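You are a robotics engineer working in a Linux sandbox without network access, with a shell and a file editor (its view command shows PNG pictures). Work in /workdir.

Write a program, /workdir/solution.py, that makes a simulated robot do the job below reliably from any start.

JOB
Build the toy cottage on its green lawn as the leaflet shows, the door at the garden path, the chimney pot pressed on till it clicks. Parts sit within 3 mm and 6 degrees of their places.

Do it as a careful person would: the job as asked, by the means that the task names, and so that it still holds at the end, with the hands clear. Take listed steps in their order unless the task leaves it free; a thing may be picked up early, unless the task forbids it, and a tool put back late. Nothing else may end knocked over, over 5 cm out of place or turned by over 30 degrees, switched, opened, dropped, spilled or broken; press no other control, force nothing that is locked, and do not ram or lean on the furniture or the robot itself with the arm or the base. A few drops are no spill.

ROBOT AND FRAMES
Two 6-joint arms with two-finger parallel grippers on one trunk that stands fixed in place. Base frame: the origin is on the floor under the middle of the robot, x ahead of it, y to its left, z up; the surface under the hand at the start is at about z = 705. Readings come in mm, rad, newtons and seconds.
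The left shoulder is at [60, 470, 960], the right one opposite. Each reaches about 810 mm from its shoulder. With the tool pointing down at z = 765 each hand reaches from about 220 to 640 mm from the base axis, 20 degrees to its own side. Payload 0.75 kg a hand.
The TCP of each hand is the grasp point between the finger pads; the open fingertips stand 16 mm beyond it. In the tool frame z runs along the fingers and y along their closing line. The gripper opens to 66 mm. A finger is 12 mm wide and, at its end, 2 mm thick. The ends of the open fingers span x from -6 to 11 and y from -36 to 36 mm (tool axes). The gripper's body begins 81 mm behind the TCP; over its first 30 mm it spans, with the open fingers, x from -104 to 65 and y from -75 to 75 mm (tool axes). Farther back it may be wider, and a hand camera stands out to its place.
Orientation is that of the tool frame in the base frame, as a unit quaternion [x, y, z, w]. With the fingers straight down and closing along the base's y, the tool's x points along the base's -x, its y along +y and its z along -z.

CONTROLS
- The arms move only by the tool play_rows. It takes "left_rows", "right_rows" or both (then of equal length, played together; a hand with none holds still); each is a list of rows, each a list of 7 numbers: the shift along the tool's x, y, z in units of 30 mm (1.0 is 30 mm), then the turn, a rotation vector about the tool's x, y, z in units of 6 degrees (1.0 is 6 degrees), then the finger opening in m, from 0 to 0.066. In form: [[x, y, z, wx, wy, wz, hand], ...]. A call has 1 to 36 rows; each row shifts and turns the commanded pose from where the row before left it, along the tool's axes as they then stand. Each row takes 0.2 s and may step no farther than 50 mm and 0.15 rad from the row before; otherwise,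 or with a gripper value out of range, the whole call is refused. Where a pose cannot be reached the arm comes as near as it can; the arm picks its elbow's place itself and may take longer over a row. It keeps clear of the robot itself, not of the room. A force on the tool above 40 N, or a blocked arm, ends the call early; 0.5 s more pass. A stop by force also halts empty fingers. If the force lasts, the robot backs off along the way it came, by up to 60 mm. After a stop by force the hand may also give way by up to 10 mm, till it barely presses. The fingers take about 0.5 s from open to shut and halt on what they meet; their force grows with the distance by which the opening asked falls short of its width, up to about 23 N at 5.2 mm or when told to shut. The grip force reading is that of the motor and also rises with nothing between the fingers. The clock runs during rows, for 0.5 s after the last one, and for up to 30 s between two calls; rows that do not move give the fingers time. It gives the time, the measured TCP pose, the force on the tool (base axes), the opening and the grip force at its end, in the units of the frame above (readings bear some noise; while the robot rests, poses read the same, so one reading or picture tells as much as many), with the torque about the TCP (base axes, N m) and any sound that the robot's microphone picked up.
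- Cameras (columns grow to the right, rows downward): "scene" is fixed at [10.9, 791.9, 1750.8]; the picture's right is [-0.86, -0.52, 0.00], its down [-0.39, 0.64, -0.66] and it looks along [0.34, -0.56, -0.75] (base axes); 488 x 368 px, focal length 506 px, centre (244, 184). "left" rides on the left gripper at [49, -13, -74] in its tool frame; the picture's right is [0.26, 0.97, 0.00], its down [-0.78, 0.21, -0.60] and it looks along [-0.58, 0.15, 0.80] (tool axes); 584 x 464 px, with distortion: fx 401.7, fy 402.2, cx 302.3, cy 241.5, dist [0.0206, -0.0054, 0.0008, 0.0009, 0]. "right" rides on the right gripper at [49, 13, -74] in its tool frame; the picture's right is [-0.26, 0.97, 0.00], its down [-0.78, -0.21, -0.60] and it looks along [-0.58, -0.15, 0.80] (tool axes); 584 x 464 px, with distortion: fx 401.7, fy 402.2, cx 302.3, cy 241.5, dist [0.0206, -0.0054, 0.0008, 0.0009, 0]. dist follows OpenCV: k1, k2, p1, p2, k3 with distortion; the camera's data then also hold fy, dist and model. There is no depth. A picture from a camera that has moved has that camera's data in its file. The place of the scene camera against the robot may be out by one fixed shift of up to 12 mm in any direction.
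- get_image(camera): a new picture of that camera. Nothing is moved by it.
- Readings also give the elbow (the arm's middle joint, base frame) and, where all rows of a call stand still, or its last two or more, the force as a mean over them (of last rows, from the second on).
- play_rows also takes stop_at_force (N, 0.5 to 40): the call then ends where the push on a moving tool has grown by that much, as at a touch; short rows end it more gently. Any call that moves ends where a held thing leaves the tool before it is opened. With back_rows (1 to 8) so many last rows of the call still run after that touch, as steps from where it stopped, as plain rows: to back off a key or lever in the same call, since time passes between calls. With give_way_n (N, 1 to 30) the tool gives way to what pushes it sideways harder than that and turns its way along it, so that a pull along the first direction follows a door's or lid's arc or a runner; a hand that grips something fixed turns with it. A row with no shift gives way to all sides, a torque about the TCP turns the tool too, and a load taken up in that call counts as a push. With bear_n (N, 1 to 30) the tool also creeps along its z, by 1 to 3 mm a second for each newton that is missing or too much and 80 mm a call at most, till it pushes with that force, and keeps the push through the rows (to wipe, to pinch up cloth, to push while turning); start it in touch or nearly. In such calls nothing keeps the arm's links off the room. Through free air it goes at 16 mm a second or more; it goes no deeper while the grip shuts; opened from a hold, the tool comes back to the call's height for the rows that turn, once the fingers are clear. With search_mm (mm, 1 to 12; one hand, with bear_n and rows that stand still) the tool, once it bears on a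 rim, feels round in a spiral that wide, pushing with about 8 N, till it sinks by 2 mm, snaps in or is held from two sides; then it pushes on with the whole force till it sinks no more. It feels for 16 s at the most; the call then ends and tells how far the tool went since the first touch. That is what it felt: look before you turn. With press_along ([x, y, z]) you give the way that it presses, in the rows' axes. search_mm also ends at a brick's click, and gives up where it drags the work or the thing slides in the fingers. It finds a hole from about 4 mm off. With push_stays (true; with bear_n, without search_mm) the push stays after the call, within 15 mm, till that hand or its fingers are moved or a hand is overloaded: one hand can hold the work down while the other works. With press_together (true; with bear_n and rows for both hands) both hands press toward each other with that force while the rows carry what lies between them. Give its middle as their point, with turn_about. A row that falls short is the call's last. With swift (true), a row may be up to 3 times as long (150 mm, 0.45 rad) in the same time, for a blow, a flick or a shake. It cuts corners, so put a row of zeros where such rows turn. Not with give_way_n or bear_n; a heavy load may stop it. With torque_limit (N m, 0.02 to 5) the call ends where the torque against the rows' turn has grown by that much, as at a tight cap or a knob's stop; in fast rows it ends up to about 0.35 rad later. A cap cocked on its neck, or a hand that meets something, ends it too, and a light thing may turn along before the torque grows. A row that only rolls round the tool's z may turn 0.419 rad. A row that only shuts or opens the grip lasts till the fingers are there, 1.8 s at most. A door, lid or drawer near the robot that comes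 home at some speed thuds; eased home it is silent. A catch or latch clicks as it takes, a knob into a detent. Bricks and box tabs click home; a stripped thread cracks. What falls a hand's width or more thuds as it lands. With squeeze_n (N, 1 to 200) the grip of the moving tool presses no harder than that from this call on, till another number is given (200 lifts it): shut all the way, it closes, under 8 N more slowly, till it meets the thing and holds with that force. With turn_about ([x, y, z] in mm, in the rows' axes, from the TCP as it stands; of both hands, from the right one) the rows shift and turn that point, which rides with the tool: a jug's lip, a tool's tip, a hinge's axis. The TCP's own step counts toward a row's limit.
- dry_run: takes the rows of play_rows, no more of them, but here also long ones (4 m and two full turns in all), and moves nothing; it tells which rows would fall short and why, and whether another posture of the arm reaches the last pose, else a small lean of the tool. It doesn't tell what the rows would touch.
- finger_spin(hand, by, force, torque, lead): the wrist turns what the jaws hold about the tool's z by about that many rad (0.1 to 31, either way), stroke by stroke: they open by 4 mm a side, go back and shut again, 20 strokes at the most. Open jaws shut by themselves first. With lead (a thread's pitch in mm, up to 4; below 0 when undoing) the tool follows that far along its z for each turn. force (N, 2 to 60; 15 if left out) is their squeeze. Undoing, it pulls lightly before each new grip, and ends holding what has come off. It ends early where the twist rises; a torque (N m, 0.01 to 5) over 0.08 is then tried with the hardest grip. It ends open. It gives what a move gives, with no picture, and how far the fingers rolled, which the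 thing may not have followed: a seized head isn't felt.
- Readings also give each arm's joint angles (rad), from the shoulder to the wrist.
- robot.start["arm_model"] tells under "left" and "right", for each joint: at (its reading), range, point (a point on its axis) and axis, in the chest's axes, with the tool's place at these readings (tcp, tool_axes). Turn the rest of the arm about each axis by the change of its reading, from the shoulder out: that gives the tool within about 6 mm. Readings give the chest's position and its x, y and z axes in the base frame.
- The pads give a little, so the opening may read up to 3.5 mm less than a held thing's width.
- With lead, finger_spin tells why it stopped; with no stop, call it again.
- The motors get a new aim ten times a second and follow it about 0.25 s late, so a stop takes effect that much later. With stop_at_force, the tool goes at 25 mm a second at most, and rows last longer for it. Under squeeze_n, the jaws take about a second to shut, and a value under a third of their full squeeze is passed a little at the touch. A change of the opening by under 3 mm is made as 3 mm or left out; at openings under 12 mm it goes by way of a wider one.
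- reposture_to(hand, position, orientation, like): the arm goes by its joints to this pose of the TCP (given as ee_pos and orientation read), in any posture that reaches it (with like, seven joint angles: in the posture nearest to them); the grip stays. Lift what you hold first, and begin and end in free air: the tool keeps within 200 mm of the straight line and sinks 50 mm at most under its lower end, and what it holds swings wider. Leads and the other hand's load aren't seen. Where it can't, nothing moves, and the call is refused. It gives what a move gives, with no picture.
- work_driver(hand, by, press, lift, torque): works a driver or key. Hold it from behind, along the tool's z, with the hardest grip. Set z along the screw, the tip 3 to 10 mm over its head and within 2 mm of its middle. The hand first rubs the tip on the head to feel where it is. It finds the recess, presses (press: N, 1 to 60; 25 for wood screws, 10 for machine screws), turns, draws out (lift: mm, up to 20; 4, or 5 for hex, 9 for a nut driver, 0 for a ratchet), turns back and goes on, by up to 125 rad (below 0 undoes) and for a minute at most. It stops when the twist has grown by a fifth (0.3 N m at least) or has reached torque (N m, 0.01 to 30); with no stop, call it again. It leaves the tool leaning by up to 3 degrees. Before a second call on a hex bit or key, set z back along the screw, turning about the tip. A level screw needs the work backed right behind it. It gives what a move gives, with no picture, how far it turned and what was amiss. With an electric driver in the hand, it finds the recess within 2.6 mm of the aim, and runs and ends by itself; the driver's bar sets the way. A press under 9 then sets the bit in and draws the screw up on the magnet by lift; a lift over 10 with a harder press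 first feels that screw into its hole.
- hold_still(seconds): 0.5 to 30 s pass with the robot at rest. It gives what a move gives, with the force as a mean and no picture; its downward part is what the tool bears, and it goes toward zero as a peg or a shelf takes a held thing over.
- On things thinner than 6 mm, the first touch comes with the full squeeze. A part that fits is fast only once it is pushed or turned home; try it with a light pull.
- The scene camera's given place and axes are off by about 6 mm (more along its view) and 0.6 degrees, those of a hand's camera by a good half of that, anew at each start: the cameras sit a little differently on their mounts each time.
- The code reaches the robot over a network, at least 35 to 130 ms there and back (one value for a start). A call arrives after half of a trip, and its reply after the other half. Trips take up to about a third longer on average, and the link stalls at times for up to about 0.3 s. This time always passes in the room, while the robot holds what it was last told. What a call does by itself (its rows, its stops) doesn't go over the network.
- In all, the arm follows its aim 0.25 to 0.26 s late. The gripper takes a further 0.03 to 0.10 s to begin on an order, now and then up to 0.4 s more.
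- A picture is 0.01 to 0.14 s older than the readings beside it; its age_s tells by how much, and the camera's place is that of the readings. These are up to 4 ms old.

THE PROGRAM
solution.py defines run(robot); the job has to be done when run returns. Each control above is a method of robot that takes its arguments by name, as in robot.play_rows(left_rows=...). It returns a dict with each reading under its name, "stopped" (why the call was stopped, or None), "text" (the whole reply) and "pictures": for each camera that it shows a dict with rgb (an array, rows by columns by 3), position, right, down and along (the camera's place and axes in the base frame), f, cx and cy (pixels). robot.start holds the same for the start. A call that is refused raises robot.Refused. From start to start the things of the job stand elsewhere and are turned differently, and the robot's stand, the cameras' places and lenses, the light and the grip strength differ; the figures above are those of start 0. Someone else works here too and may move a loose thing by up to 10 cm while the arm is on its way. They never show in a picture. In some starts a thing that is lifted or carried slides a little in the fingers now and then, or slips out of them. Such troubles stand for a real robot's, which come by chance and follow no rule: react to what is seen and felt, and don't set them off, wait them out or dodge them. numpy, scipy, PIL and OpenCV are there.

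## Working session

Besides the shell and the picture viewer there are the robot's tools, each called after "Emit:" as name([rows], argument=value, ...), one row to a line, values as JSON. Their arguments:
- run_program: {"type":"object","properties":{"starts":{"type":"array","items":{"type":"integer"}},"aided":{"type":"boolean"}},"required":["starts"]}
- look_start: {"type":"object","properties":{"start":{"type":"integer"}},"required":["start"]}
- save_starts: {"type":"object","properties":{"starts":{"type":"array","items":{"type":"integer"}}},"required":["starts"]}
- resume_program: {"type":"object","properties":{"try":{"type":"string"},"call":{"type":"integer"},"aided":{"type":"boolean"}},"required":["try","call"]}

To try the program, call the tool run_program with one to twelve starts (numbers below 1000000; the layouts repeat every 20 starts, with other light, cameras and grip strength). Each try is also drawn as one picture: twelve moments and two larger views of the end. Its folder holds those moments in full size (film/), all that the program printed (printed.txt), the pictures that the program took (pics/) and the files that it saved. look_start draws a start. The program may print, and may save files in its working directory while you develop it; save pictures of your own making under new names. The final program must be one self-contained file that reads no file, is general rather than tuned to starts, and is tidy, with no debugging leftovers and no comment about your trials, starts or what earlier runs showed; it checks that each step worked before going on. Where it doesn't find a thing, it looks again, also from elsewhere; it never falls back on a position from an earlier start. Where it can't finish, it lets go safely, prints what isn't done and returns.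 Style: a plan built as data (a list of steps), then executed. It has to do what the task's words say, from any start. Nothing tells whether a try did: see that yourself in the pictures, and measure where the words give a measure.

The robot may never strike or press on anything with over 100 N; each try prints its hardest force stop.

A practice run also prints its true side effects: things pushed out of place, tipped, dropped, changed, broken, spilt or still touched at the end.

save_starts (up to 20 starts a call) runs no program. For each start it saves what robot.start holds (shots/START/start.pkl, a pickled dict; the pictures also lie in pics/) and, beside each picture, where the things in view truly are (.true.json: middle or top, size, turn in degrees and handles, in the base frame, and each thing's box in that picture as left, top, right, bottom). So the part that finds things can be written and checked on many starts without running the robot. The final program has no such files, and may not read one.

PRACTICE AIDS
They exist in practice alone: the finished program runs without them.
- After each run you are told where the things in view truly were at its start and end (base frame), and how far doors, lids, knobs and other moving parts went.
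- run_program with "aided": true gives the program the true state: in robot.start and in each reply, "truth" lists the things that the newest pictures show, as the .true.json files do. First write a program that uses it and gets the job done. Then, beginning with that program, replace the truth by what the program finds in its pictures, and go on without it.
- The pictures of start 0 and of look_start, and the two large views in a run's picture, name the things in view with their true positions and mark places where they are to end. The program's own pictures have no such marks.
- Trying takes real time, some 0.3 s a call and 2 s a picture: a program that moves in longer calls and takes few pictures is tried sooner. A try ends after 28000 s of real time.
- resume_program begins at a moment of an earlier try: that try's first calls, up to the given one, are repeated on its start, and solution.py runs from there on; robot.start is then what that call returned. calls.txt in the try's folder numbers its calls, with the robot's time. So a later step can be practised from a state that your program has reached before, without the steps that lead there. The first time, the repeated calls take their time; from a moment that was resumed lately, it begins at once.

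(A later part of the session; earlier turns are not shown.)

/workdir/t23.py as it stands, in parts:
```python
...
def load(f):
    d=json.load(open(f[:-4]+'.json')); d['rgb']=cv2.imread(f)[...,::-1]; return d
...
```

```bash
cd /workdir && cat src/f_rig.py src/g_parts.py
```

```text
# ---------------------------------------------------------------- room to move

class Space:
    """The room that one arm has while everything else stands still."""

    ENOUGH = 30.0

    def __init__(self, rig, arm, without=(), grip=None, opening=None):
        """The grip is a part and the pose of the tool on it; by default, what the arm holds."""
        self.rig, self.arm, self.other = rig, arm, rig.other(arm)
        opening = arm.opening if opening is None else opening
        self.moving = [(arm.shape, np.eye(4), 4.0)]
        self.moving += [(finger.shape, shift(y=way * opening / 2), 0.0) for way, finger in zip((1, -1), arm.fingers)]
        part, tool = grip or (arm.held, arm.held and inverse(arm.held.local))
        self.carried = [(part.shape, inverse(tool), 0.0)] if part else []
        self.still = [(body.shape, inverse(body.placed()), 0.0) for body in rig.world.bodies
                      if body.shape and body.root() not in rig.arms and body is not part and body not in without]
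        self.theirs, self.their_links = [], np.zeros((0, 3))
        if self.other not in without:
            self.mind(self.other.true_angles())

    def mind(self, angles):
        """Keeps clear of the other arm in this posture, too."""
        back = self.other.placed() @ inverse(self.other.chain.tool(angles))
        self.theirs += [(body.shape, inverse(body.placed()) @ back, 22.0) for body in self.rig.world.bodies
                        if body.shape and body.root() is self.other]
        self.their_links = np.vstack([self.their_links, self.other.chain.beads(angles)])

    def clearance(self, angles, carrying=True):
        """The least distance, beyond what is wanted in any case, from the arm in this posture to anything."""
        tool, links = self.arm.chain.tool(angles), self.arm.chain.beads(angles)
        least = min(self.ENOUGH, self.rig.bounds(links[2:]).min() - Chain.THICKNESS)
        for shape, back, spare in self.still + self.theirs:
            least = min(least, shape.distances(apply(back, links)).min() - Chain.THICKNESS - spare)
        if len(self.their_links):
            apart = np.linalg.norm(links[:, None] - self.their_links, axis=2).min()
            least = min(least, apart - 2 * Chain.THICKNESS - 22)
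        for shape, local, own_spare in self.moving + (self.carried if carrying else []):
            placed = tool @ local
            least = min(least, self.rig.bounds(apply(placed, shape.points)).min() - own_spare)
            if len(self.their_links):
                least = min(least, shape.distances(apply(inverse(placed), self.their_links)).min() - Chain.THICKNESS - 22)
            for other, back, spare in self.still + self.theirs:
                if least > 0:
                    spare += own_spare
                    least = other.distance(shape, back @ placed, least + spare) - spare
        return least

    def passable(self, first, last, margins):
        """Whether the joints can go evenly from one posture to the other, with the margins at its ends."""
        count = int(np.abs(last - first) @ (650, 650, 500, 300, 300, 120) / 30) + 2
        shares = np.arange(1, count) / count
        for share in shares[np.argsort(np.abs(shares - 0.5) % 0.25)]:
            needed = min(18.0, margins[0] + 6 * share * count - 6, margins[1] + 6 * (1 - share) * count - 6)
            if self.clearance(first + share * (last - first)) < needed:
                return False
        return True

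    def route(self, first, last):
        """Postures by which the arm gets from the first to the last one."""
        chain = self.arm.chain
        ends = [(posture, self.clearance(posture)) for posture in (first, last)]
        if self.passable(first, last, (ends[0][1], ends[1][1])):
            return [last]
        trees = [[(posture, margin, [posture])] for posture, margin in ends]
        for attempt in range(300):
            near, far = trees[attempt % 2], trees[1 - attempt % 2]
            start, margin, path = near[self.rig.world.random.integers(len(near))]
            tool = chain.tool(start)
            if attempt < 6:
                tool[:3, 3] += (40 + 25 * attempt) * (UP - 0.2 * unit(tool[:3, 3] - chain.shoulder))
                between = chain.nearest(tool, start)
            else:
                between = start + self.rig.world.random.random() * (far[0][0] - start) * self.rig.world.random.random(6)
                between += self.rig.world.random.normal((0, -0.15, -0.05, 0, 0, 0), (0.15, 0.2, 0.2, 0.3, 0.3, 0.3))
            if chain.slack(between) < 0.05 or self.clearance(between) < 18 \
                    or not self.passable(start, between, (margin, 18)):
                continue
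            near.append((between, 18, path + [between]))
            for end, end_margin, rest in far[:1] + far[1:][-3:]:
                if self.passable(between, end, (18, end_margin)):
                    whole = path + [between] + rest[::-1]
                    return (whole[::-1] if attempt % 2 else whole)[1:]
        raise Trouble(f"the {self.arm.name} arm finds no free way")


# ---------------------------------------------------------------- moving and looking

class Rig:
    """The robot: moves its arms against their friction, and keeps the world up to date."""

    def __init__(self, robot):
        self.robot, self.world = robot, World()
        self.left, self.right = self.arms = [Arm(self.world, side, robot.start) for side in ("left", "right")]
        self.table, self.back = 705.0, 480.0
        self.heard = ""

    def other(self, arm):
        return self.right if arm is self.left else self.left

    def bounds(self, points):
        """How far points keep from the table, the robot's trunk and whatever stands behind the kit."""
        x, y, z = points.T
        behind = np.maximum(0.92 * (self.back - x) + 0.38 * (z - self.table), z - self.table - 290)
        return np.minimum.reduce([z - self.table, behind, np.maximum(x - 125, z - 1010)])

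    def call(self, control, **arguments):
        reply = getattr(self.robot, control)(**arguments)
        for arm in self.arms:
            arm.read(reply)
        return reply

    def play(self, arm, aims, still=0, **options):
        """Sends the arm's command through these joint angles."""
        tools = [arm.chain.tool(aim) for aim in [arm.aim, *aims]]
        rows = []
        for first, last in zip(tools, tools[1:]):
            far, angle = gap(first, last)
            count = int(max(far / 45, angle / 0.14)) + 1
            stages = [blend(first, last, k / count) for k in range(count + 1)]
            rows += [to_twist(inverse(a) @ b) / np.repeat([30, 6 * DEG], 3) for a, b in zip(stages, stages[1:])]
        rows = [[*map(float, row), arm.asked / 1000] for row in rows + [np.zeros(6)] * still]
        arm.aim = aims[-1] if len(aims) else arm.aim
        for first in range(0, len(rows), 36):
            reply = self.call("play_rows", **{f"{arm.name}_rows": rows[first:first + 36]}, **options)
        return reply

    def grip(self, arm, opening, **options):
        arm.asked = float(opening)
        return self.play(arm, [], 3, **options)

    def steer(self, arm, goals, still=1, **options):
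        """Leads the joints through these readings, making up for the lag that friction gives them."""
        start = last = arm.angles
        lag, aims, ways = arm.aim - arm.angles, [], np.zeros(6)
        for goal in goals:
            moving = np.abs(goal - last) > 3e-4
            ways = np.where(moving, np.sign(goal - last), ways)
            needed = np.where(moving, np.where(ways > 0, *arm.lags(goal)), lag)
            if np.abs(needed - lag).max() > 0.012:
                aims.append(last + needed)
            lag, last = needed, np.where(moving, goal, last)
            aims.append(last + lag)
        reply = self.play(arm, aims, still, **options)
        lags = arm.lags(arm.angles)
        for joint in np.flatnonzero(ways):
            side = int(ways[joint] < 0)
            surplus = arm.aim[joint] - arm.angles[joint] - lags[side, joint]
            if (arm.angles[joint] - start[joint]) * ways[joint] > 7e-4 or surplus * ways[joint] > 0:
                arm.learnt[side, joint] += (0.4, 0.6, 0.4, 0.25, 0.25, 0.25)[joint] * surplus
        return reply

    def travel(self, arm, posture):
        """Takes the arm to a posture through free air."""
        for stage in Space(self, arm).route(arm.true_angles(), posture):
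            self.swing(arm, stage)
        arm.learnt *= 0.7

    def swing(self, arm, posture, splits=3):
        """Moves the joints evenly to a posture, in halves if the robot refuses the whole way."""
        reading = posture - arm.error_at(posture)
        aim = reading + np.where(reading > arm.angles, *arm.lags(reading))
        tool, like = arm.chain.tool(aim), np.zeros(7)
        like[Chain.JOINTS] = aim * arm.chain.signs
        try:
            self.call("reposture_to", hand=arm.name, position=tool[:3, 3].tolist(), like=like.tolist(),
                      orientation=Rotation.from_matrix(tool[:3, :3]).as_quat().tolist())
            arm.aim = aim
        except self.robot.Refused as refusal:
            if not splits:
                raise Trouble(f"the {arm.name} arm can't get there: {refusal}") from refusal
            for stage in ((arm.true_angles() + posture) / 2, posture):
                self.swing(arm, stage, splits - 1)

    def glide(self, arm, target, about=np.eye(4), step=8.0, **options):
        """Moves a frame on the tool straight to the target."""
        posture = arm.true_angles()
        start = arm.chain.tool(posture) @ about
        far, angle = gap(start, target)
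        count = int(max(far, 150 * angle) / step) + 1
        goals = []
        for k in range(1, count + 1):
            posture = arm.chain.nearest(blend(start, target, k / count) @ inverse(about), posture)
            goals.append(posture - arm.error_at(posture))
        return self.steer(arm, goals, **options)

    def nudge(self, arm, target, about, loose):
        """One small move toward the target. The wrist, which moves by jerks, is used only where it is needed."""
        frame = arm.placed() @ about
        rates = arm.chain.rates(arm.true_angles(), frame) / loose[:, None]
        miss = to_twist(inverse(frame) @ target) / loose
        used = np.ones(6, bool)
        for _ in range(3):
            change = np.zeros(6)
            change[used] = np.linalg.solve(rates[:, used].T @ rates[:, used] + np.eye(used.sum()) / 0.04 ** 2,
                                           rates[:, used].T @ miss)
            used &= np.abs(change) > np.array([0.4, 0.6, 0.9, 4, 3.5, 5]) * 1e-3
        return self.steer(arm, [arm.angles + change * used])

    def hone(self, arm, target, about, loose, tries=6):
        """Nudges till a frame on the tool is at the target, within these bounds along its own axes."""
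        for attempt in range(tries + 1):
            if (np.abs(to_twist(inverse(arm.placed() @ about) @ target)) < loose).all():
                return True
            if attempt < tries:
                self.nudge(arm, target, about, loose)
        return False

    def shoot(self, arm):
        """Takes a picture with the arm's camera, which its own fingers help to calibrate."""
        arm.picture = Picture(self.robot.get_image(camera=arm.name)["pictures"][arm.name])
        arm.note(arm.chain.nearest(arm.picture.given @ inverse(arm.mount), arm.angles))
        return arm.picture

    def see(self, arm, bodies):
        return self.world.match(self.shoot(arm), arm.camera, bodies)

    def vantage(self, arm, bodies, focus, loose, space=None, known=0.0, distances=(185, 250)):
        """A free posture from which the arm's camera tells best how the bodies lie at the focus."""
        space, options = space or Space(self, arm, opening=66), []
        to_tool = spin(x=-0.06) @ inverse(arm.camera.local)
        for azimuth, tilt, roll, distance in itertools.product(range(0, 360, 24), (15, 32, 46, 57, 67), range(0, 360, 36),
                                                               distances):
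            axes = about_z(azimuth * DEG) @ about_y(np.pi - tilt * DEG) @ about_z(roll * DEG)
            tool = pose(focus[:3, 3] - distance * axes[:, 2], axes) @ to_tool
            options += [(cost + 0.15 * np.abs(posture - arm.angles).sum(), (azimuth, tilt, distance), posture)
                        for posture, cost in arm.postures(tool)]
        best, tried = (np.inf, None), set()
        for cost, place, posture in sorted(options, key=lambda option: option[0]):
            if cost > best[0] or len(tried) > 60:
                break
            if place not in tried and space.clearance(posture) >= 19:
                tried.add(place)
                with arm.imagined(posture):
                    information = known + self.world.insight(arm.picture, arm.camera, bodies, focus)
                left = np.linalg.inv(information * np.outer(loose, loose) + np.eye(6) / 25)
                best = min(best, (cost + 1.5 * np.log(1 + 3 * np.einsum("kii", left).sum()), posture),
                           key=lambda option: option[0])
        if best[1] is None:
            raise Trouble(f"the {arm.name} arm finds no place to look from")
        return best[1]


# ---------------------------------------------------------------- the things of the job

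Grasp = namedtuple("Grasp", "tool cost")
Carry = namedtuple("Carry", "cost arm tool twin take put")
NOWHERE = shift(z=-1000)


def grasp(point, way, tilt, depth, cost=0.0):
    """The tool on a part: over the point, turned and leaning by these degrees, the fingertips that far beyond it."""
    tool = shift(*point) @ spin(z=way * DEG) @ DOWNWARD @ spin(y=tilt * DEG) @ shift(-4.2, 0, depth - 16)
    return Grasp(tool, cost + (tilt / 40) ** 2 * (1.0 if tilt > 0 else 1.3))


class Thing(Body):
    """Something to be found: by its colour, in one of the ways that it can rest on the table or a tray."""

    def __init__(self, world, name, shape, colour, rests, unsure=3.0):
        """A rest is a pose over the table and how often it repeats in a turn; its height is unsure by so much."""
        super().__init__(world, name, None, NOWHERE, np.zeros(6), shape)
        self.colour, self.rests, self.unsure = colour, rests, unsure

    def middle(self):
        return apply(self.placed(), self.shape.middle)

    def family(self):
        """The thing and all that rides on it."""
        return [self] + [member for body in self.world.bodies if body.parent is self for member in body.family()]

    def figure(self):
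        """The shape that the thing shows, with all that rides on it."""
        back = inverse(self.placed())
        return Shape([Solid(apply(back @ member.placed(), solid.points), solid.colour)
                      for member in self.family() for solid in member.shape.solids if solid.weight])

    def look_alikes(self, placed):
        """The poses in which the thing would look much as in this one: end for end, if it is small."""
        middle = pose(apply(placed, self.shape.middle))
        return [middle @ spin(z=np.pi) @ inverse(middle) @ placed] if self.shape.radius < 30 and abs(placed[2, 2]) < 0.5 else []

    def upright(self):
        """A frame on the thing, at its middle, with the axes of the base."""
        return inverse(self.placed()) @ pose(self.middle())


class Part(Thing):
    """A piece of the cottage, with the ways to hold it and the turns that leave it the same."""

    def __init__(self, world, name, shape, colour, rests, width, grasps, turns, entry):
        """The width is what the fingers span; the entry is how far over its seat the part first meets anything."""
        super().__init__(world, name, shape, colour, [(shift(z=TRAY_FLOOR / 2) @ rest, n) for rest, n in rests])
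        self.width, self.grasps, self.entry = width, grasps, entry
        self.twins = [spin(z=2 * np.pi * k / turns) for k in range(turns)]


def make_post(world):
    grasps = [grasp((0, 0, 85), way, tilt, 8) for way in range(0, 360, 90) for tilt in range(-56, 57, 8)]
    rests = [(np.eye(4), 4), (shift(z=10) @ spin(y=90 * DEG), 2)]
    return Part(world, "post", post_shape(), "brown", rests, 20.0, grasps, 4, SOCKET_DEPTH)


def make_panel(world, length, colour):
    grasps = [grasp((along, 0, 67), way, tilt, 7, abs(along) / 40) for way in (0, 180) for tilt in range(-56, 57, 8)
              for along in (-16, -8, 0, 8, 16)]
    rests = [(np.eye(4), 2), (shift(z=2.5) @ spin(x=90 * DEG), 1)]
    return Part(world, f"{colour} panel", panel_shape(length, colour), colour, rests, 5.0, grasps, 2,
                POST_HEIGHT - SOCKET_DEPTH)


def make_roof(world):
    grasps = [grasp((0, 0, 66 if way % 180 else 62), way, tilt, 6, 0.4 * bool(way % 180))
              for way in range(0, 360, 90) for tilt in range(-56, 57, 8)]
    return Part(world, "roof", roof_shape(), "red", [(np.eye(4), 2)], 27.7, grasps, 2, 8.0)


def make_pot(world):
    grasps = [Grasp(grasp((0, 0, 12), way, tilt, 5).tool, 0.3 * (tilt < 0))
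              for way in (0, 180) for tilt in range(-90, 91, 10)]
    rests = [(np.eye(4), 24), (shift(z=8.9) @ spin(y=87 * DEG), 1), (shift(z=24) @ spin(y=np.pi), 24)]
    return Part(world, "pot", pot_shape(), "orange", rests, 17.8, grasps, 24, 8.7)
```

```bash
cd /workdir && cat src/h_job.py tracing.py aid.py ex8.py dev.py fake.py
```

```text
# ---------------------------------------------------------------- the work

class Job:
    """Takes parts and puts them in their seats, looking before and after each move."""

    LIFT = 50.0

    def __init__(self, robot):
        self.rig = Rig(robot)
        self.world = world = self.rig.world
        self.lawn = Thing(world, "lawn", lawn_shape(), "green", [(shift(z=22), 1)], 0.3)
        self.rack = Thing(world, "rack", rack_shape(), "yellow", [(np.eye(4), 1)], 0.3)
        self.posts = [make_post(world) for _ in POST_SLOTS]
        self.panels = [make_panel(world, *kind) for kind in ((69, "white"), (99, "yellow"), (99, "blue"), (69, "white"))]
        self.roof, self.pot = make_roof(world), make_pot(world)
        self.parts = [*self.posts, *self.panels, self.roof, self.pot]
        for post, slot in zip(self.posts, POST_SLOTS):
            post.put(self.rack, slot, spreads(0.6, 0.2, 0.4, 1.5))
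        for panel, slot in zip(self.panels, PANEL_SLOTS):
            panel.put(self.rack, slot, spreads(0.8, 0.2, 1.5, 0.7))
        for arm in self.rig.arms:
            world.match(arm.picture, arm.camera, arm.fingers)

    def overlook(self, point, distances):
        """Brings a free hand's camera over the point, as near as it may, and gives that arm."""
        rig, options = self.rig, []
        for arm in [arm for arm in rig.arms if not arm.held]:
            for (rank, distance), lean, roll in itertools.product(enumerate(distances), (0, 15, 30), range(0, 360, 20)):
                away = point - arm.chain.shoulder
                axes = about_z(np.arctan2(away[1], away[0])) @ about_y(np.pi - lean * DEG) @ about_z(roll * DEG)
                options += [(cost + rank + lean / 30 + np.linalg.norm(away) / 200 + 0.1 * np.abs(posture - arm.angles).sum(),
                             arm, posture) for posture, cost
                            in arm.postures(pose(point - distance * axes[:, 2], axes) @ inverse(arm.camera.local))]
        for _, arm, posture in sorted(options, key=lambda option: option[0]):
            if Space(rig, arm, [rig.other(arm)], opening=66).clearance(posture) > 19:
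                self.go(arm, [posture], 66)
                return arm
        raise Trouble("no hand gets a view")

    def go(self, arm, postures, opening=None):
        """Travels to the first posture, once the other hand is out of the way of them all."""
        rig, other = self.rig, self.rig.other(arm)
        if min(Space(rig, arm, [body for body in self.world.bodies if body.root() not in rig.arms]).clearance(posture)
               - Space(rig, arm, [body for body in self.world.bodies if body is not arm]).clearance(posture)
               for posture in postures) < 0:
            self.park(other)
        if opening is not None and opening < arm.asked:
            rig.grip(arm, opening)
        try:
            rig.travel(arm, postures[0])
        except Trouble:
            self.park(other)
            rig.travel(arm, postures[0])
        if opening is not None and opening > arm.asked:
            rig.grip(arm, opening)

    def spot(self, thing, arm):
        """Searches the arm's last picture for the thing, and puts it where it fits best."""
        rig, world, family = self.rig, self.world, thing.family()
        search, figure = Search(world, arm.picture, arm.camera, family), thing.figure()
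        finds = [find for rest, turns in thing.rests
                 for find in search.places(figure, thing.colour, shift(z=rig.table) @ rest, turns,
                                           lambda seed: seed[0] < rig.back)]
        finds = sorted([find for find in finds if find.score > 0.18], key=lambda find: -find.score)
        before, best, tried = world.snapshot(), (0.5, None), []
        for find in [find for find in finds if find.score > 0.65 * finds[0].score]:
            for placed in [find.placed] + thing.look_alikes(find.placed):
                if any(gap(placed, old)[0] < 5 and gap(placed, old)[1] < 0.3 for old in tried):
                    continue
                tried.append(placed)
                thing.put(None, placed, np.zeros(6))
                about = thing.upright()
                thing.loosen(spreads(40, thing.unsure, thing.unsure / 2, 30), about)
                thing.tie(arm.camera, about, placed @ about, spreads(2 + 0.02 * figure.radius, 100, 50, 5))
                matches = world.match(arm.picture, arm.camera, family + arm.fingers)
                count = sum(matches[member].count for member in family)
                share = sum(matches[member].share * matches[member].count for member in family) / (count + 3)
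                if 'say' in globals(): say('   spot',thing.name,'%.2f'%find.score,np.round(thing.middle()),np.round(thing.placed()[:3,2],2),int(yaw_of(thing.placed())/DEG),'%.2f'%share)
                best = max(best, (share, world.snapshot()), key=lambda option: option[0])
                world.restore(before)
        world.restore(best[1] or before)
        return best[1] is not None

    def find(self, thing, hint):
        """Looks for the thing from high up, first around the hint, and then from close by."""
        lookouts = [np.array([x, y, self.rig.table]) for x in (300, 450) for y in range(-480, 481, 160)]
        thing.put(None, NOWHERE, np.zeros(6))
        for point in [np.r_[hint[:2], self.rig.table]] + sorted(lookouts, key=lambda p: np.linalg.norm(p[:2] - hint[:2])):
            for distances in ((420, 470), 125 + 1.3 * thing.shape.radius + np.array([0, 45, 100, 170])):
                arm = self.overlook(point, distances)
                thing.put(None, NOWHERE, np.zeros(6))
                self.look(arm)
                if not self.spot(thing, arm):
                    break
                point = thing.middle()
            else:
                return
        raise Trouble(f"the {thing.name} is nowhere to be seen")

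    def look(self, arm):
        """Matches all things in a new picture of the arm's camera."""
        return self.rig.see(arm, [self.lawn, *self.parts, *arm.fingers])

    def park(self, arm):
        side = np.sign(arm.chain.shoulder[1])
        posture, _ = min(arm.postures(shift(340, 400 * side, 1010) @ DOWNWARD), key=lambda option: option[1])
        if np.abs(posture - arm.true_angles()).max() > 0.15:
            self.rig.travel(arm, posture)

    def shafts(self, arm, tool, height):
        """The ways for the tool to come straight down on this pose: each a cost and the postures from top to bottom."""
        result = []
        for bottom, bottom_cost in arm.postures(tool):
            for top, top_cost in arm.postures(shift(z=height) @ tool):
                if np.abs(top - bottom).max() < 1.0:
                    result.append(((bottom_cost + top_cost) / 2, np.linspace(top, bottom, 3)))
        return result

    def carries(self, part, seat, arms):
        """The ways to take the part and put it in the seat, whatever may be in the way, the cheapest first."""
        result = []
        for arm, (tool, cost) in itertools.product(arms, part.grasps):
            for take_cost, take in self.shafts(arm, part.placed() @ tool, self.LIFT):
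                for twin in part.twins:
                    result += [Carry(cost + 0.6 * take_cost + put_cost + 0.05 * np.abs(put - take).sum() / 3,
                                     arm, tool, twin, take, put)
                               for put_cost, put in self.shafts(arm, seat @ twin @ tool, part.entry + 25)]
        return sorted(result, key=lambda carry: carry.cost)

    def choose(self, part, seat):
        """The best way to carry the part that leaves the hand room at both ends."""
        best, rooms = None, {}

        def room(arm, postures, grip, opening):
            if postures.tobytes() not in rooms:
                space = Space(self.rig, arm, [self.rig.other(arm)], grip, opening)
                rooms[postures.tobytes()] = min(space.clearance(posture, False) for posture in postures[::-1])
            return rooms[postures.tobytes()]

        for carry in self.carries(part, seat, self.rig.arms):
            if best and carry.cost > best.cost:
                break
            least = room(carry.arm, carry.take, None, part.width + 14)
            if least > 1:
                least = min(least, room(carry.arm, carry.put, (part, carry.tool), part.width + 8))
            cost = carry.cost + max(0.0, 1 - least / 4)
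            if least > 1 and (best is None or cost < best.cost):
                best = carry._replace(cost=cost)
        if best is None:
            raise Trouble(f"no hand reaches both the {part.name} and its place")
        return best

    def take(self, part, carry):
        rig, arm = self.rig, carry.arm
        rig.grip(arm, part.width + 14)
        rig.travel(arm, carry.take[0])
        for height, loose in ((25, spreads(0.8, 1.5, 0.8, 0.8)), (0, spreads(0.7, 0.8, 0.8, 0.8))):
            self.look(arm)
            target = shift(z=height) @ part.placed() @ carry.tool
            rig.glide(arm, target)
            rig.hone(arm, target, np.eye(4), loose)
        self.look(arm)
        rig.grip(arm, 0)
        part.hang_on(arm)
        arm.held = part
        rig.glide(arm, shift(z=self.LIFT) @ arm.placed())
        part.loosen(np.array([2, 0.7, 4, 1 * DEG, 4 * DEG, 1 * DEG]), carry.tool)
        self.look(arm)

    def release(self, arm, parent):
        part = arm.held
        self.rig.grip(arm, part.width + 10)
        part.hang_on(parent)
        arm.held = None

    def align(self, arm, target, about, loose):
        """Brings a frame on the held part to where the target function says, as both cameras see it."""
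        part = arm.held
        for attempt in range(4):
            for watcher in (self.rig.other(arm), arm):
                self.look(watcher)
            miss = np.abs(to_twist(inverse(part.placed() @ about) @ target()))
            if attempt and (miss < 1.5 * loose).all():
                return
            if np.linalg.norm(miss[:3]) > 3:
                self.rig.glide(arm, target(), part.local @ about)
            self.rig.hone(arm, target(), part.local @ about, loose)
# ---- development tracing
TR={'n':0,'steer':[],'calls':0,'truth':None,'log':open('trace.txt','w'),'t0':time.process_time()}
def say(*a): print(*a,file=TR['log'],flush=True)
def tw(t): return np.r_[t[:3],t[3:]/DEG]
_match=World.match
def match(self,picture,camera,bodies,*a,**k):
    before=[b.placed() for b in bodies]; self.debug=None
    r=_match(self,picture,camera,bodies,*a,**k); TR['n']+=1
    txt=' '.join('%s %.2f/%d'%(b.name,m.share,m.count) for b,m in r.items() if m.count>2)
    say('  match d%03d call %d'%(TR['n'],TR['calls']),camera.parent.name,txt)
    if self.debug: cv2.imwrite('d%03d.jpg'%TR['n'],draw(picture,self,'%d %s'%(TR['n'],txt)),[1,90])
    return r
World.match=match
_call=Rig.call
def call(self,control,**k):
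    try: r=_call(self,control,**k); TR['calls']+=1
    except Exception as e: say('  REFUSED',control,e,k if control!='play_rows' else ''); raise
    extra=[l for l in r['text'].split('\n') if l.strip() and 'joints allow' not in l and not l.startswith(('left_','right_','clock','chest','truth','left joints','right joints'))]
    if r['stopped'] or extra: say('  call',TR['calls'],control,'stopped',r['stopped'],str(extra)[:400])
    return r
Rig.call=call
_shoot=Rig.shoot
def shoot(self,arm):
    TR['calls']+=1; return _shoot(self,arm)
Rig.shoot=shoot
_steer=Rig.steer
def steer(self,arm,goals,*a,**k):
    a0,aim0=arm.angles,arm.aim; r=_steer(self,arm,goals,*a,**k); TR['steer'].append((arm.name,a0,aim0,goals[-1],arm.aim,arm.angles,arm.load,len(goals),arm.force)); return r
Rig.steer=steer
def truth(robot,name):
    return [t for t in robot.start['truth'] if name in t['name']]
def true_pose(t,dz=0): return pose((t['centre'][0],t['centre'][1],t['foot_top_z'][0]+dz),about_z(t['yaw']*DEG))
def finish(): pickle.dump(TR['steer'],open('steer.pkl','wb')); say('cpu',time.process_time()-TR['t0'])
def aid_setup(robot,pot=True):
    job=Job(robot); rig=job.rig; sp=spreads(1,.3,.3,1)
    job.lawn.put(None,true_pose(truth(robot,'lawn')[0],22),sp)
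    tr=max(truth(robot,'tray'),key=lambda t:t['centre'][1]); job.rack.put(None,true_pose(tr),sp)
    for p,s in zip(job.posts,POST_SLOTS): p.put(job.rack,s,spreads(.5,.2,.4,1.5))
    for p,s in zip(job.panels,PANEL_SLOTS): p.put(job.rack,s,spreads(.7,.2,1.5,.7))
    job.roof.put(None,true_pose(truth(robot,'roof')[0]),sp)
    rig.back=job.rack.local[0,3]+150
    for t in truth(robot,'pot'):
        job.pot.put(None,pose(t['centre'],about_z(t['yaw']*DEG)@about_y(t['tilt']*DEG))@shift(z=-12),spreads(1,1,2,2))
    return job
def best(arm,tool): return min(arm.postures(tool),key=lambda o:o[1])[0]
def goto(rig,arm,tool): rig.travel(arm,best(arm,tool))
def run(robot):
  try:
    job=aid_setup(robot); rig=job.rig; L,R=rig.arms; loose=spreads(.3,1,.4,.4); roof,pot,lawn=job.roof,job.pot,job.lawn
    job.park(L)
    rig.travel(R,rig.vantage(R,[roof],roof.placed()@shift(z=40),loose,distances=(300,))); job.look(R)
    home=roof.placed()
    c=job.choose(roof,home); say('roof',c.arm.name,tw(to_twist(c.tool)))
    job.take(roof,c); say('held',R.opening,R.force,tw(to_twist(roof.local@c.tool)))
    def cam(a,p,az,el): return pose(p,about_z(az*DEG)@about_y((90+el)*DEG)@about_z(np.pi/2))@inverse(a.camera.local)
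    # show the underside to the left camera
    for P in (pose((400,-60,1000),turn((50*DEG,0,0))),pose((400,-60,1000),turn((50*DEG,0,0))@about_z(np.pi/2))):
        opts=[o for t in roof.twins for o in R.postures(P@t@inverse(roof.local))]
        if not opts: say('no posture'); continue
        rig.travel(R,min(opts,key=lambda o:o[1])[0])
        opts=[o for r in range(0,360,30) for o in L.postures(pose((400,150,920),about_z(-90*DEG)@about_y(70*DEG)@about_z(r*DEG))@inverse(L.camera.local))]
        opts=[o for o in sorted(opts,key=lambda o:o[1]) if Space(rig,L).clearance(o[0])>18]
        say(opts[0][0]); rig.travel(L,opts[0][0]); roof.loosen(spreads(1,1,2,2),c.tool); job.look(L); say('in hand',tw(to_twist(roof.local@c.tool)),R.opening)
    job.park(L)
    goto(rig,R,shift(z=40)@home@inverse(roof.local)); job.look(R)
    rig.glide(R,shift(z=-1)@home,roof.local); job.release(R,None); roof.loosen(spreads(2,2,2,2)); roof.tie(None,np.eye(4),pose(np.r_[roof.placed()[:2,3],711],about_z(yaw_of(roof.placed()))),spreads(20,.2,.2,20))
    rig.glide(R,shift(z=50)@R.placed()); job.look(R)
    job.find(pot,pot.middle())
    seat=lambda: roof.placed()@shift(z=CHIMNEY_HEIGHT)
    c=job.choose(pot,seat()); say('pot',c.arm.name,tw(to_twist(c.tool)))
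    job.take(pot,c); say('held',R.opening,R.force,tw(to_twist(pot.local@c.tool)))
    rig.travel(R,c.put[0])
    for h in (20,11):
        T=lambda: shift(z=h)@seat()@c.twin
        job.look(R); rig.glide(R,T(),pot.local); job.look(R); rig.hone(R,T(),pot.local,spreads(.4,1,1,20)); job.look(R); say(h,tw(to_twist(inverse(T())@pot.placed())),tw(pot.doubt(roof)))
    rig.hone(R,T(),pot.local,spreads(.3,1,1,20))
    for h in (8,6,4,2,0,-2,-4,-7,-10):
        r=rig.glide(R,T(),pot.local); say(h,tw(to_twist(inverse(seat()@c.twin)@pot.placed())),R.force,R.opening,[l for l in r['text'].split('\n') if 'lick' in l or 'ound' in l], list(r))
    pot.loosen(spreads(1,2,3,3)); job.look(R)
    job.release(R,roof); rig.glide(R,shift(z=40)@R.placed()); pot.loosen(spreads(1,2,3,3)); job.look(R); say('pot',tw(to_twist(inverse(seat()@c.twin)@pot.placed())))
    rig.grip(R,0)
    G=grasp((0,0,24),0,0,0).tool
    opts=[(o[1],k) for k in range(0,360,30) for o in R.postures(seat()@spin(z=k*DEG)@G)]; G=spin(z=min(opts)[1]*DEG)@G
    goto(rig,R,shift(z=35)@seat()@G); job.look(R); rig.glide(R,shift(z=12)@seat()@G); job.look(R); rig.hone(R,shift(z=10)@seat()@G,np.eye(4),spreads(.6,1,1,20))
    for f in (8,15,22,30):
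        r=rig.play(R,[],10,bear_n=f); say('bear',f,tw(to_twist(inverse(seat()@G)@R.placed())),R.force,r['text'][-300:] if False else '')
    r=rig.call('play_rows',right_rows=[[0,0,-.5,0,0,0,0]]*5); job.park(R)
    rig.grip(R,66); rig.travel(R,rig.vantage(R,[pot,roof],pot.placed(),loose)); pot.loosen(spreads(1,3,3,3)); job.look(R); say('pot',tw(to_twist(inverse(seat()@c.twin)@pot.placed())))
    job.park(R)
    # lawn drag
    rig.travel(L,rig.vantage(L,[lawn],lawn.placed(),loose,distances=(300,))); job.look(L)
    rig.grip(L,0); S=lambda: lawn.placed()@shift(55,40,0)@grasp((0,0,0),90,0,0).tool
    goto(rig,L,shift(z=40)@S()); job.look(L); rig.glide(L,shift(z=8)@S()); job.look(L); rig.glide(L,shift(z=-10)@S())
    T=L.placed()
    for d in (8,16,24,32): rig.glide(L,shift(x=d)@T); say('drag',d,tw(to_twist(inverse(shift(x=d)@T)@L.placed())),L.force)
    rig.glide(L,shift(z=60)@L.placed())
  finally: finish()
import pickle,json,time,glob,sys
from plot import *
def draw(picture,world,title='',scale=1.0,o=None):
    im=(255*(picture.rgb.clip(0,255)[...,::-1]/255.)**0.65).astype(np.uint8).copy()
    im=cv2.resize(im,None,fx=scale,fy=scale,interpolation=cv2.INTER_CUBIC)
    o,f=o or world.debug[:2]
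    for p,k in zip(o.pixels,f):
        q=tuple(np.round(((p+.5)*scale-.5)*16).astype(int)); cv2.circle(im,q,14,(255,255,0) if k else (0,0,255),-1,cv2.LINE_AA,4)
    cv2.putText(im,title,(3,14),0,.45,(0,255,255)); return im
np.set_printoptions(precision=2,suppress=True,linewidth=170)
from fit import *
LAY=pickle.load(open('layouts.pkl','rb'))
class Fake:
    def __init__(s,n):
        s.start=pickle.load(open(f'shots/{n}/start.pkl','rb')); s.start['truth']=LAY[n]
def say(*a): print(*a)
def truth(robot,name): return [t for t in robot.start['truth'] if name in t['name']]
def true_pose(t,dz=0): return pose((t['centre'][0],t['centre'][1],t['foot_top_z'][0]+dz),about_z(t['yaw']*DEG))
def put(arm,posture): arm.angles=arm.angles+posture-arm.true_angles()
```

View /workdir/start0/pics/000_scene.png

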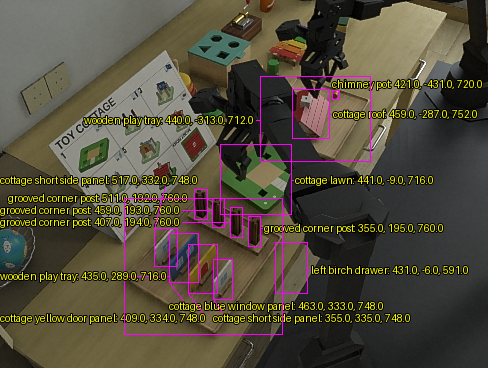

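```bash
cd /workdir && cat t22.py t26.py fit.py dm.py; python3 -c "
import pickle,numpy as np
L=pickle.load(open('layouts.pkl','rb'))
print(L[0][0])
for n in range(20):
    d={}
    for t in L[n]:
        k=t['name']
        if 'lawn' in k or 'tray' in k or 'roof' in k or 'pot' in k: d.setdefault(k.split()[-1],[]).append((int(t['centre'][0]),int(t['centre'][1]),int(t['yaw']),int(t.get('tilt',0))))
    print(n,d)
"
```

```text
from fake import *
exec(open('aid.py').read())
def tilt(T): return np.degrees(np.arccos(-T[2,2]))
for n in map(int,sys.argv[1:]):
    job=aid_setup(Fake(n)); t0=time.time(); out=[]
    L=job.lawn; S=job.rig.left.chain.shoulder
    seats=sorted([shift(55*x,40*y,-16) for x,y in CORNERS],key=lambda s:-np.linalg.norm((L.placed()@s)[:3,3]-S))
    steps=[(p,L,s) for p,s in zip(job.posts,seats)]+[(job.panels[2],L,shift(0,40,0)),(job.panels[0],L,shift(55,0,0)@spin(z=np.pi/2)),(job.panels[3],L,shift(-55,0,0)@spin(z=np.pi/2)),(job.panels[1],L,shift(0,-40,0)),(job.roof,L,shift(z=80)),(job.pot,job.roof,shift(z=73.3))]
    for p,b,s in steps:
        try:
            c=job.choose(p,b.placed()@s); out.append('%s%3d/%.1f'%(c.arm.name[0],tilt(c.tool),c.cost))
        except Trouble: out.append('  --    ')
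        p.put(b,s,np.zeros(6))
    print('%2d'%n,' '.join(out),'%.1fs'%(time.time()-t0),flush=True)
import sys; sys.argv=['x']
exec(open('/workdir/t23.py').read().split("if __name__")[0])
def tone(p):
    px=np.indices(p.smooth[::6,::6].shape[:2])[::-1].reshape(2,-1).T*6
    rays=p.rays(px)@p.given[:3,:3].T; eye=p.given[:3,3]
    pts=eye+rays*(705-eye[2])/np.minimum(rays[:,2:],-1e-3)
    F=colour_features(p.smooth[::6,::6]).reshape(-1,3); u,v,l=F.T
    m=(np.abs(pts[:,0]-480)<220)&(np.abs(pts[:,1])<560)&(u>-0.1)&(u<0.36)&(v>-0.85)&(v<-0.2)
    m&=l>np.percentile(l[m],90)-0.7
    return np.r_[np.median(F[m],0),m.mean()]
for n in (0,3,7,11,13,18):
    for s in ('left','right'):
        print(n,s,*[tone(Picture(load(f))) for f in sorted(glob.glob(f'runs/012_start{n}/pics/*{s}.png'))])
T=np.array([tone(Picture(load(f))) for n in range(20) for f in glob.glob(f'shots/{n}/pics/000_[lr]*.png')])
print(T.min(0),np.median(T,0),T.max(0),T.std(0))
T=np.array([tone(Picture(load(f))) for f in sorted(glob.glob('runs/010*/pics/*left.png'))]); print(T.min(0),np.median(T,0),T.max(0))
from lib import *
exec(open('dev.py').read())
from scipy.spatial import cKDTree
def fit(groups,params,sig,its=5,reach=4):
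    """groups: list of (world, [view]); view=(picture,camera,bodies,setup); setup(params) sets shapes/opening. All world states persist (no jitter model)."""
    names=list(params); p=np.array([params[k] for k in names],float); p0=p.copy(); sig=np.array([sig.get(k,sig.get('*',1)) for k in names])
    states=[getattr(w,'state0',np.zeros(len(w.covariance))).copy() for w,_ in groups]
    for it in range(its):
        H=np.diag(1/sig**2); g=-(p-p0)/sig**2; back=[]; res=[]
        for gi,(w,views) in enumerate(groups):
            n=len(w.covariance); Pi=np.linalg.inv(w.covariance+1e-12*np.eye(n))
            A=np.zeros((n+len(p),)*2); b=np.zeros(n+len(p)); A[:n,:n]=Pi; b[:n]=-Pi@states[gi]
            for pic,cam,bodies,setup in views:
                setup(dict(zip(names,p))); o=w.outline(pic,cam,bodies)
                if len(o.pixels)<5: continue
                off,su=pic.find_edges(o.pixels,o.normals,o.inner,o.outer,reach)
                k=(su*np.exp(-(off/reach)**2)).argmax(1); r=off[np.arange(len(k)),k]; su=su[np.arange(len(k)),k]
                J=np.zeros((len(r),len(p)))
                for j in range(len(p)):
                    q=p.copy(); q[j]+=0.02; setup(dict(zip(names,q))); o2=w.outline(pic,cam,bodies)
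                    d,i=cKDTree(np.c_[o2.pixels,20*o2.normals]).query(np.c_[o.pixels,20*o.normals])
                    J[:,j]=((o2.pixels[i]-o.pixels)*o.normals).sum(1)/0.02*(d<4)
                setup(dict(zip(names,p)))
                W=o.weights*(su>0.2)/o.blur**2/(1+(r/(o.blur*max(1.2,4-it)))**2)/8; F=np.c_[w.response(o,cam,bodies),J]
                A+=(F.T*W)@F; b+=F.T@(W*r); res+=list(np.abs(r[su>0.2]))
                pic.dbg=(o,(su>0.2)&(np.abs(r)<1+o.blur))
            K=np.linalg.solve(A[:n,:n],np.c_[A[:n,n:],b[:n]]); H+=A[n:,n:]-A[n:,:n]@K[:,:-1]; g+=b[n:]-A[n:,:n]@K[:,-1]; back.append(K)
        dp=np.linalg.solve(H,g); p+=dp
        for gi,(w,_) in enumerate(groups):
            d=back[gi][:,-1]-back[gi][:,:-1]@dp; w.correct(d); states[gi]+=d
        print(it,'med %.2f n %d'%(np.median(res),len(res)),' '.join('%s=%.2f'%(k,v) for k,v in zip(names,p)))
    print('sd',np.sqrt(np.diag(np.linalg.inv(H))))
    return dict(zip(names,p))
def wire(im,pic,cam,body,scale=1.0,col=(0,255,255)):
    T=inverse(cam.placed())@body.placed()
    for e in body.shape.edges:
        a=apply(T,e[:2])
        if (a[:,2]>5).all():
            px=((pic.project(a)+.5)*scale-.5)*16; cv2.line(im,tuple(px[0].astype(int)),tuple(px[1].astype(int)),col,1,cv2.LINE_AA,4)
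    return im
def base(pic,scale=1.0,g=0.65):
    im=(255*(pic.rgb.clip(0,255)[...,::-1]/255.)**g).astype(np.uint8).copy()
    return cv2.resize(im,None,fx=scale,fy=scale,interpolation=cv2.INTER_CUBIC)
import sys,glob,cv2
from plot import grid
d=sorted(glob.glob('runs/%s*'%sys.argv[1]))[0]; 
def idx(a):
    if '-' in a: x,y=a.split('-'); return range(int(x),int(y)+1)
    return [int(a)]
ims=[cv2.imread('%s/d%03d.jpg'%(d,i)) for a in sys.argv[3:] for i in idx(a)]; ims=[i for i in ims if i is not None]
grid(ims,int(sys.argv[2]),'v/m1.png')
{'name': 'cottage lawn', 'centre': [441.0, -9.0, 716.0], 'size': [190.0, 170.0, 22.0], 'yaw': -101.0, 'tilt': 0, 'foot_top_z': [705.0, 727.0], 'box': [-5, -2, 140, 119]}
0 {'lawn': [(441, -9, -101, 0)], 'roof': [(459, -287, -74, 0)], 'pot': [(421, -431, -79, 88)], 'tray': [(435, 289, -91, 0), (440, -313, -88, 0)]}
1 {'lawn': [(355, 84, -83, 0)], 'roof': [(305, -269, 138, 0)], 'pot': [(347, -426, 89, 88)], 'tray': [(336, 362, -93, 0), (314, -242, -88, 0)]}
2 {'lawn': [(418, 55, -87, 0)], 'roof': [(419, -165, -176, 0)], 'pot': [(372, -451, 171, 88)], 'tray': [(384, 323, -90, 0), (379, -239, -87, 0)]}
3 {'lawn': [(401, 100, -112, 0)], 'roof': [(463, -226, -109, 0)], 'pot': [(331, -260, -129, 88)], 'tray': [(433, 401, -93, 0), (423, -208, -92, 0)]}
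4 {'lawn': [(346, -18, 109, 0)], 'roof': [(415, -283, -79, 0)], 'pot': [(298, -302, -56, 88)], 'tray': [(382, 289, -95, 0), (394, -307, -93, 0)]}
5 {'lawn': [(352, 27, 75, 0)], 'roof': [(396, -246, 89, 0)], 'pot': [(248, -243, 165, 88)], 'tray': [(335, 353, -94, 0), (343, -258, -91, 0)]}
6 {'lawn': [(421, 34, -32, 0)], 'roof': [(375, -228, -153, 0)], 'pot': [(325, -386, 51, 88)], 'tray': [(391, 366, -94, 0), (364, -270, -89, 0)]}
7 {'lawn': [(441, 143, 77, 0)], 'roof': [(418, -139, -63, 0)], 'pot': [(444, -340, -23, 88)], 'tray': [(435, 458, -100, 0), (435, -150, -90, 0)]}
8 {'lawn': [(484, 81, -7, 0)], 'roof': [(488, -182, -71, 0)], 'pot': [(393, -326, 128, 88)], 'tray': [(485, 380, -90, 0), (470, -208, -85, 0)]}
9 {'lawn': [(520, -3, -77, 0)], 'roof': [(438, -252, 12, 0)], 'pot': [(436, -489, -118, 88)], 'tray': [(489, 300, -86, 0), (473, -297, -87, 0)]}
10 {'lawn': [(439, 127, -158, 0)], 'roof': [(452, -139, 54, 0)], 'pot': [(442, -289, -90, 88)], 'tray': [(455, -166, -90, 0), (438, 419, -89, 0)]}
11 {'lawn': [(314, -53, -100, 0)], 'roof': [(280, -311, -96, 0)], 'pot': [(332, -442, 17, 88)], 'tray': [(340, 266, -91, 0), (322, -345, -88, 0)]}
12 {'lawn': [(473, 45, 77, 0)], 'roof': [(519, -216, -100, 0)], 'pot': [(388, -162, -145, 88)], 'tray': [(485, 380, -90, 0), (485, -245, -92, 0)]}
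13 {'lawn': [(444, -18, 2, 0)], 'roof': [(384, -239, 104, 0)], 'tray': [(424, -279, -91, 0), (440, 242, -91, 0)]}
14 {'lawn': [(353, -23, -79, 0)], 'roof': [(425, -302, -2, 0)], 'pot': [(315, -350, 99, 88)], 'tray': [(386, 298, -96, 0), (401, -301, -89, 0)]}
15 {'lawn': [(443, 81, -89, 0)], 'roof': [(470, -282, 179, 0)], 'pot': [(379, -387, 142, 88)], 'tray': [(443, 355, -91, 0), (435, -200, -90, 0)]}
16 {'lawn': [(422, 45, -179, 0)], 'roof': [(362, -209, -33, 0)], 'pot': [(288, -446, -168, 88)], 'tray': [(384, 330, -100, 0), (385, -250, -90, 0)]}
17 {'lawn': [(498, 21, 20, 0)], 'roof': [(522, -257, -78, 0)], 'pot': [(398, -301, 60, 88)], 'tray': [(492, 336, -93, 0), (501, -281, -92, 0)]}
18 {'lawn': [(343, 46, 103, 0)], 'roof': [(368, -201, -18, 0)], 'pot': [(326, -352, -93, 0)], 'tray': [(387, 327, -91, 0), (391, -256, -93, 0)]}
19 {'lawn': [(417, 46, -90, 0)], 'roof': [(381, -278, 156, 0)], 'tray': [(385, 330, -90, 0), (394, -276, -94, 0)]}
```

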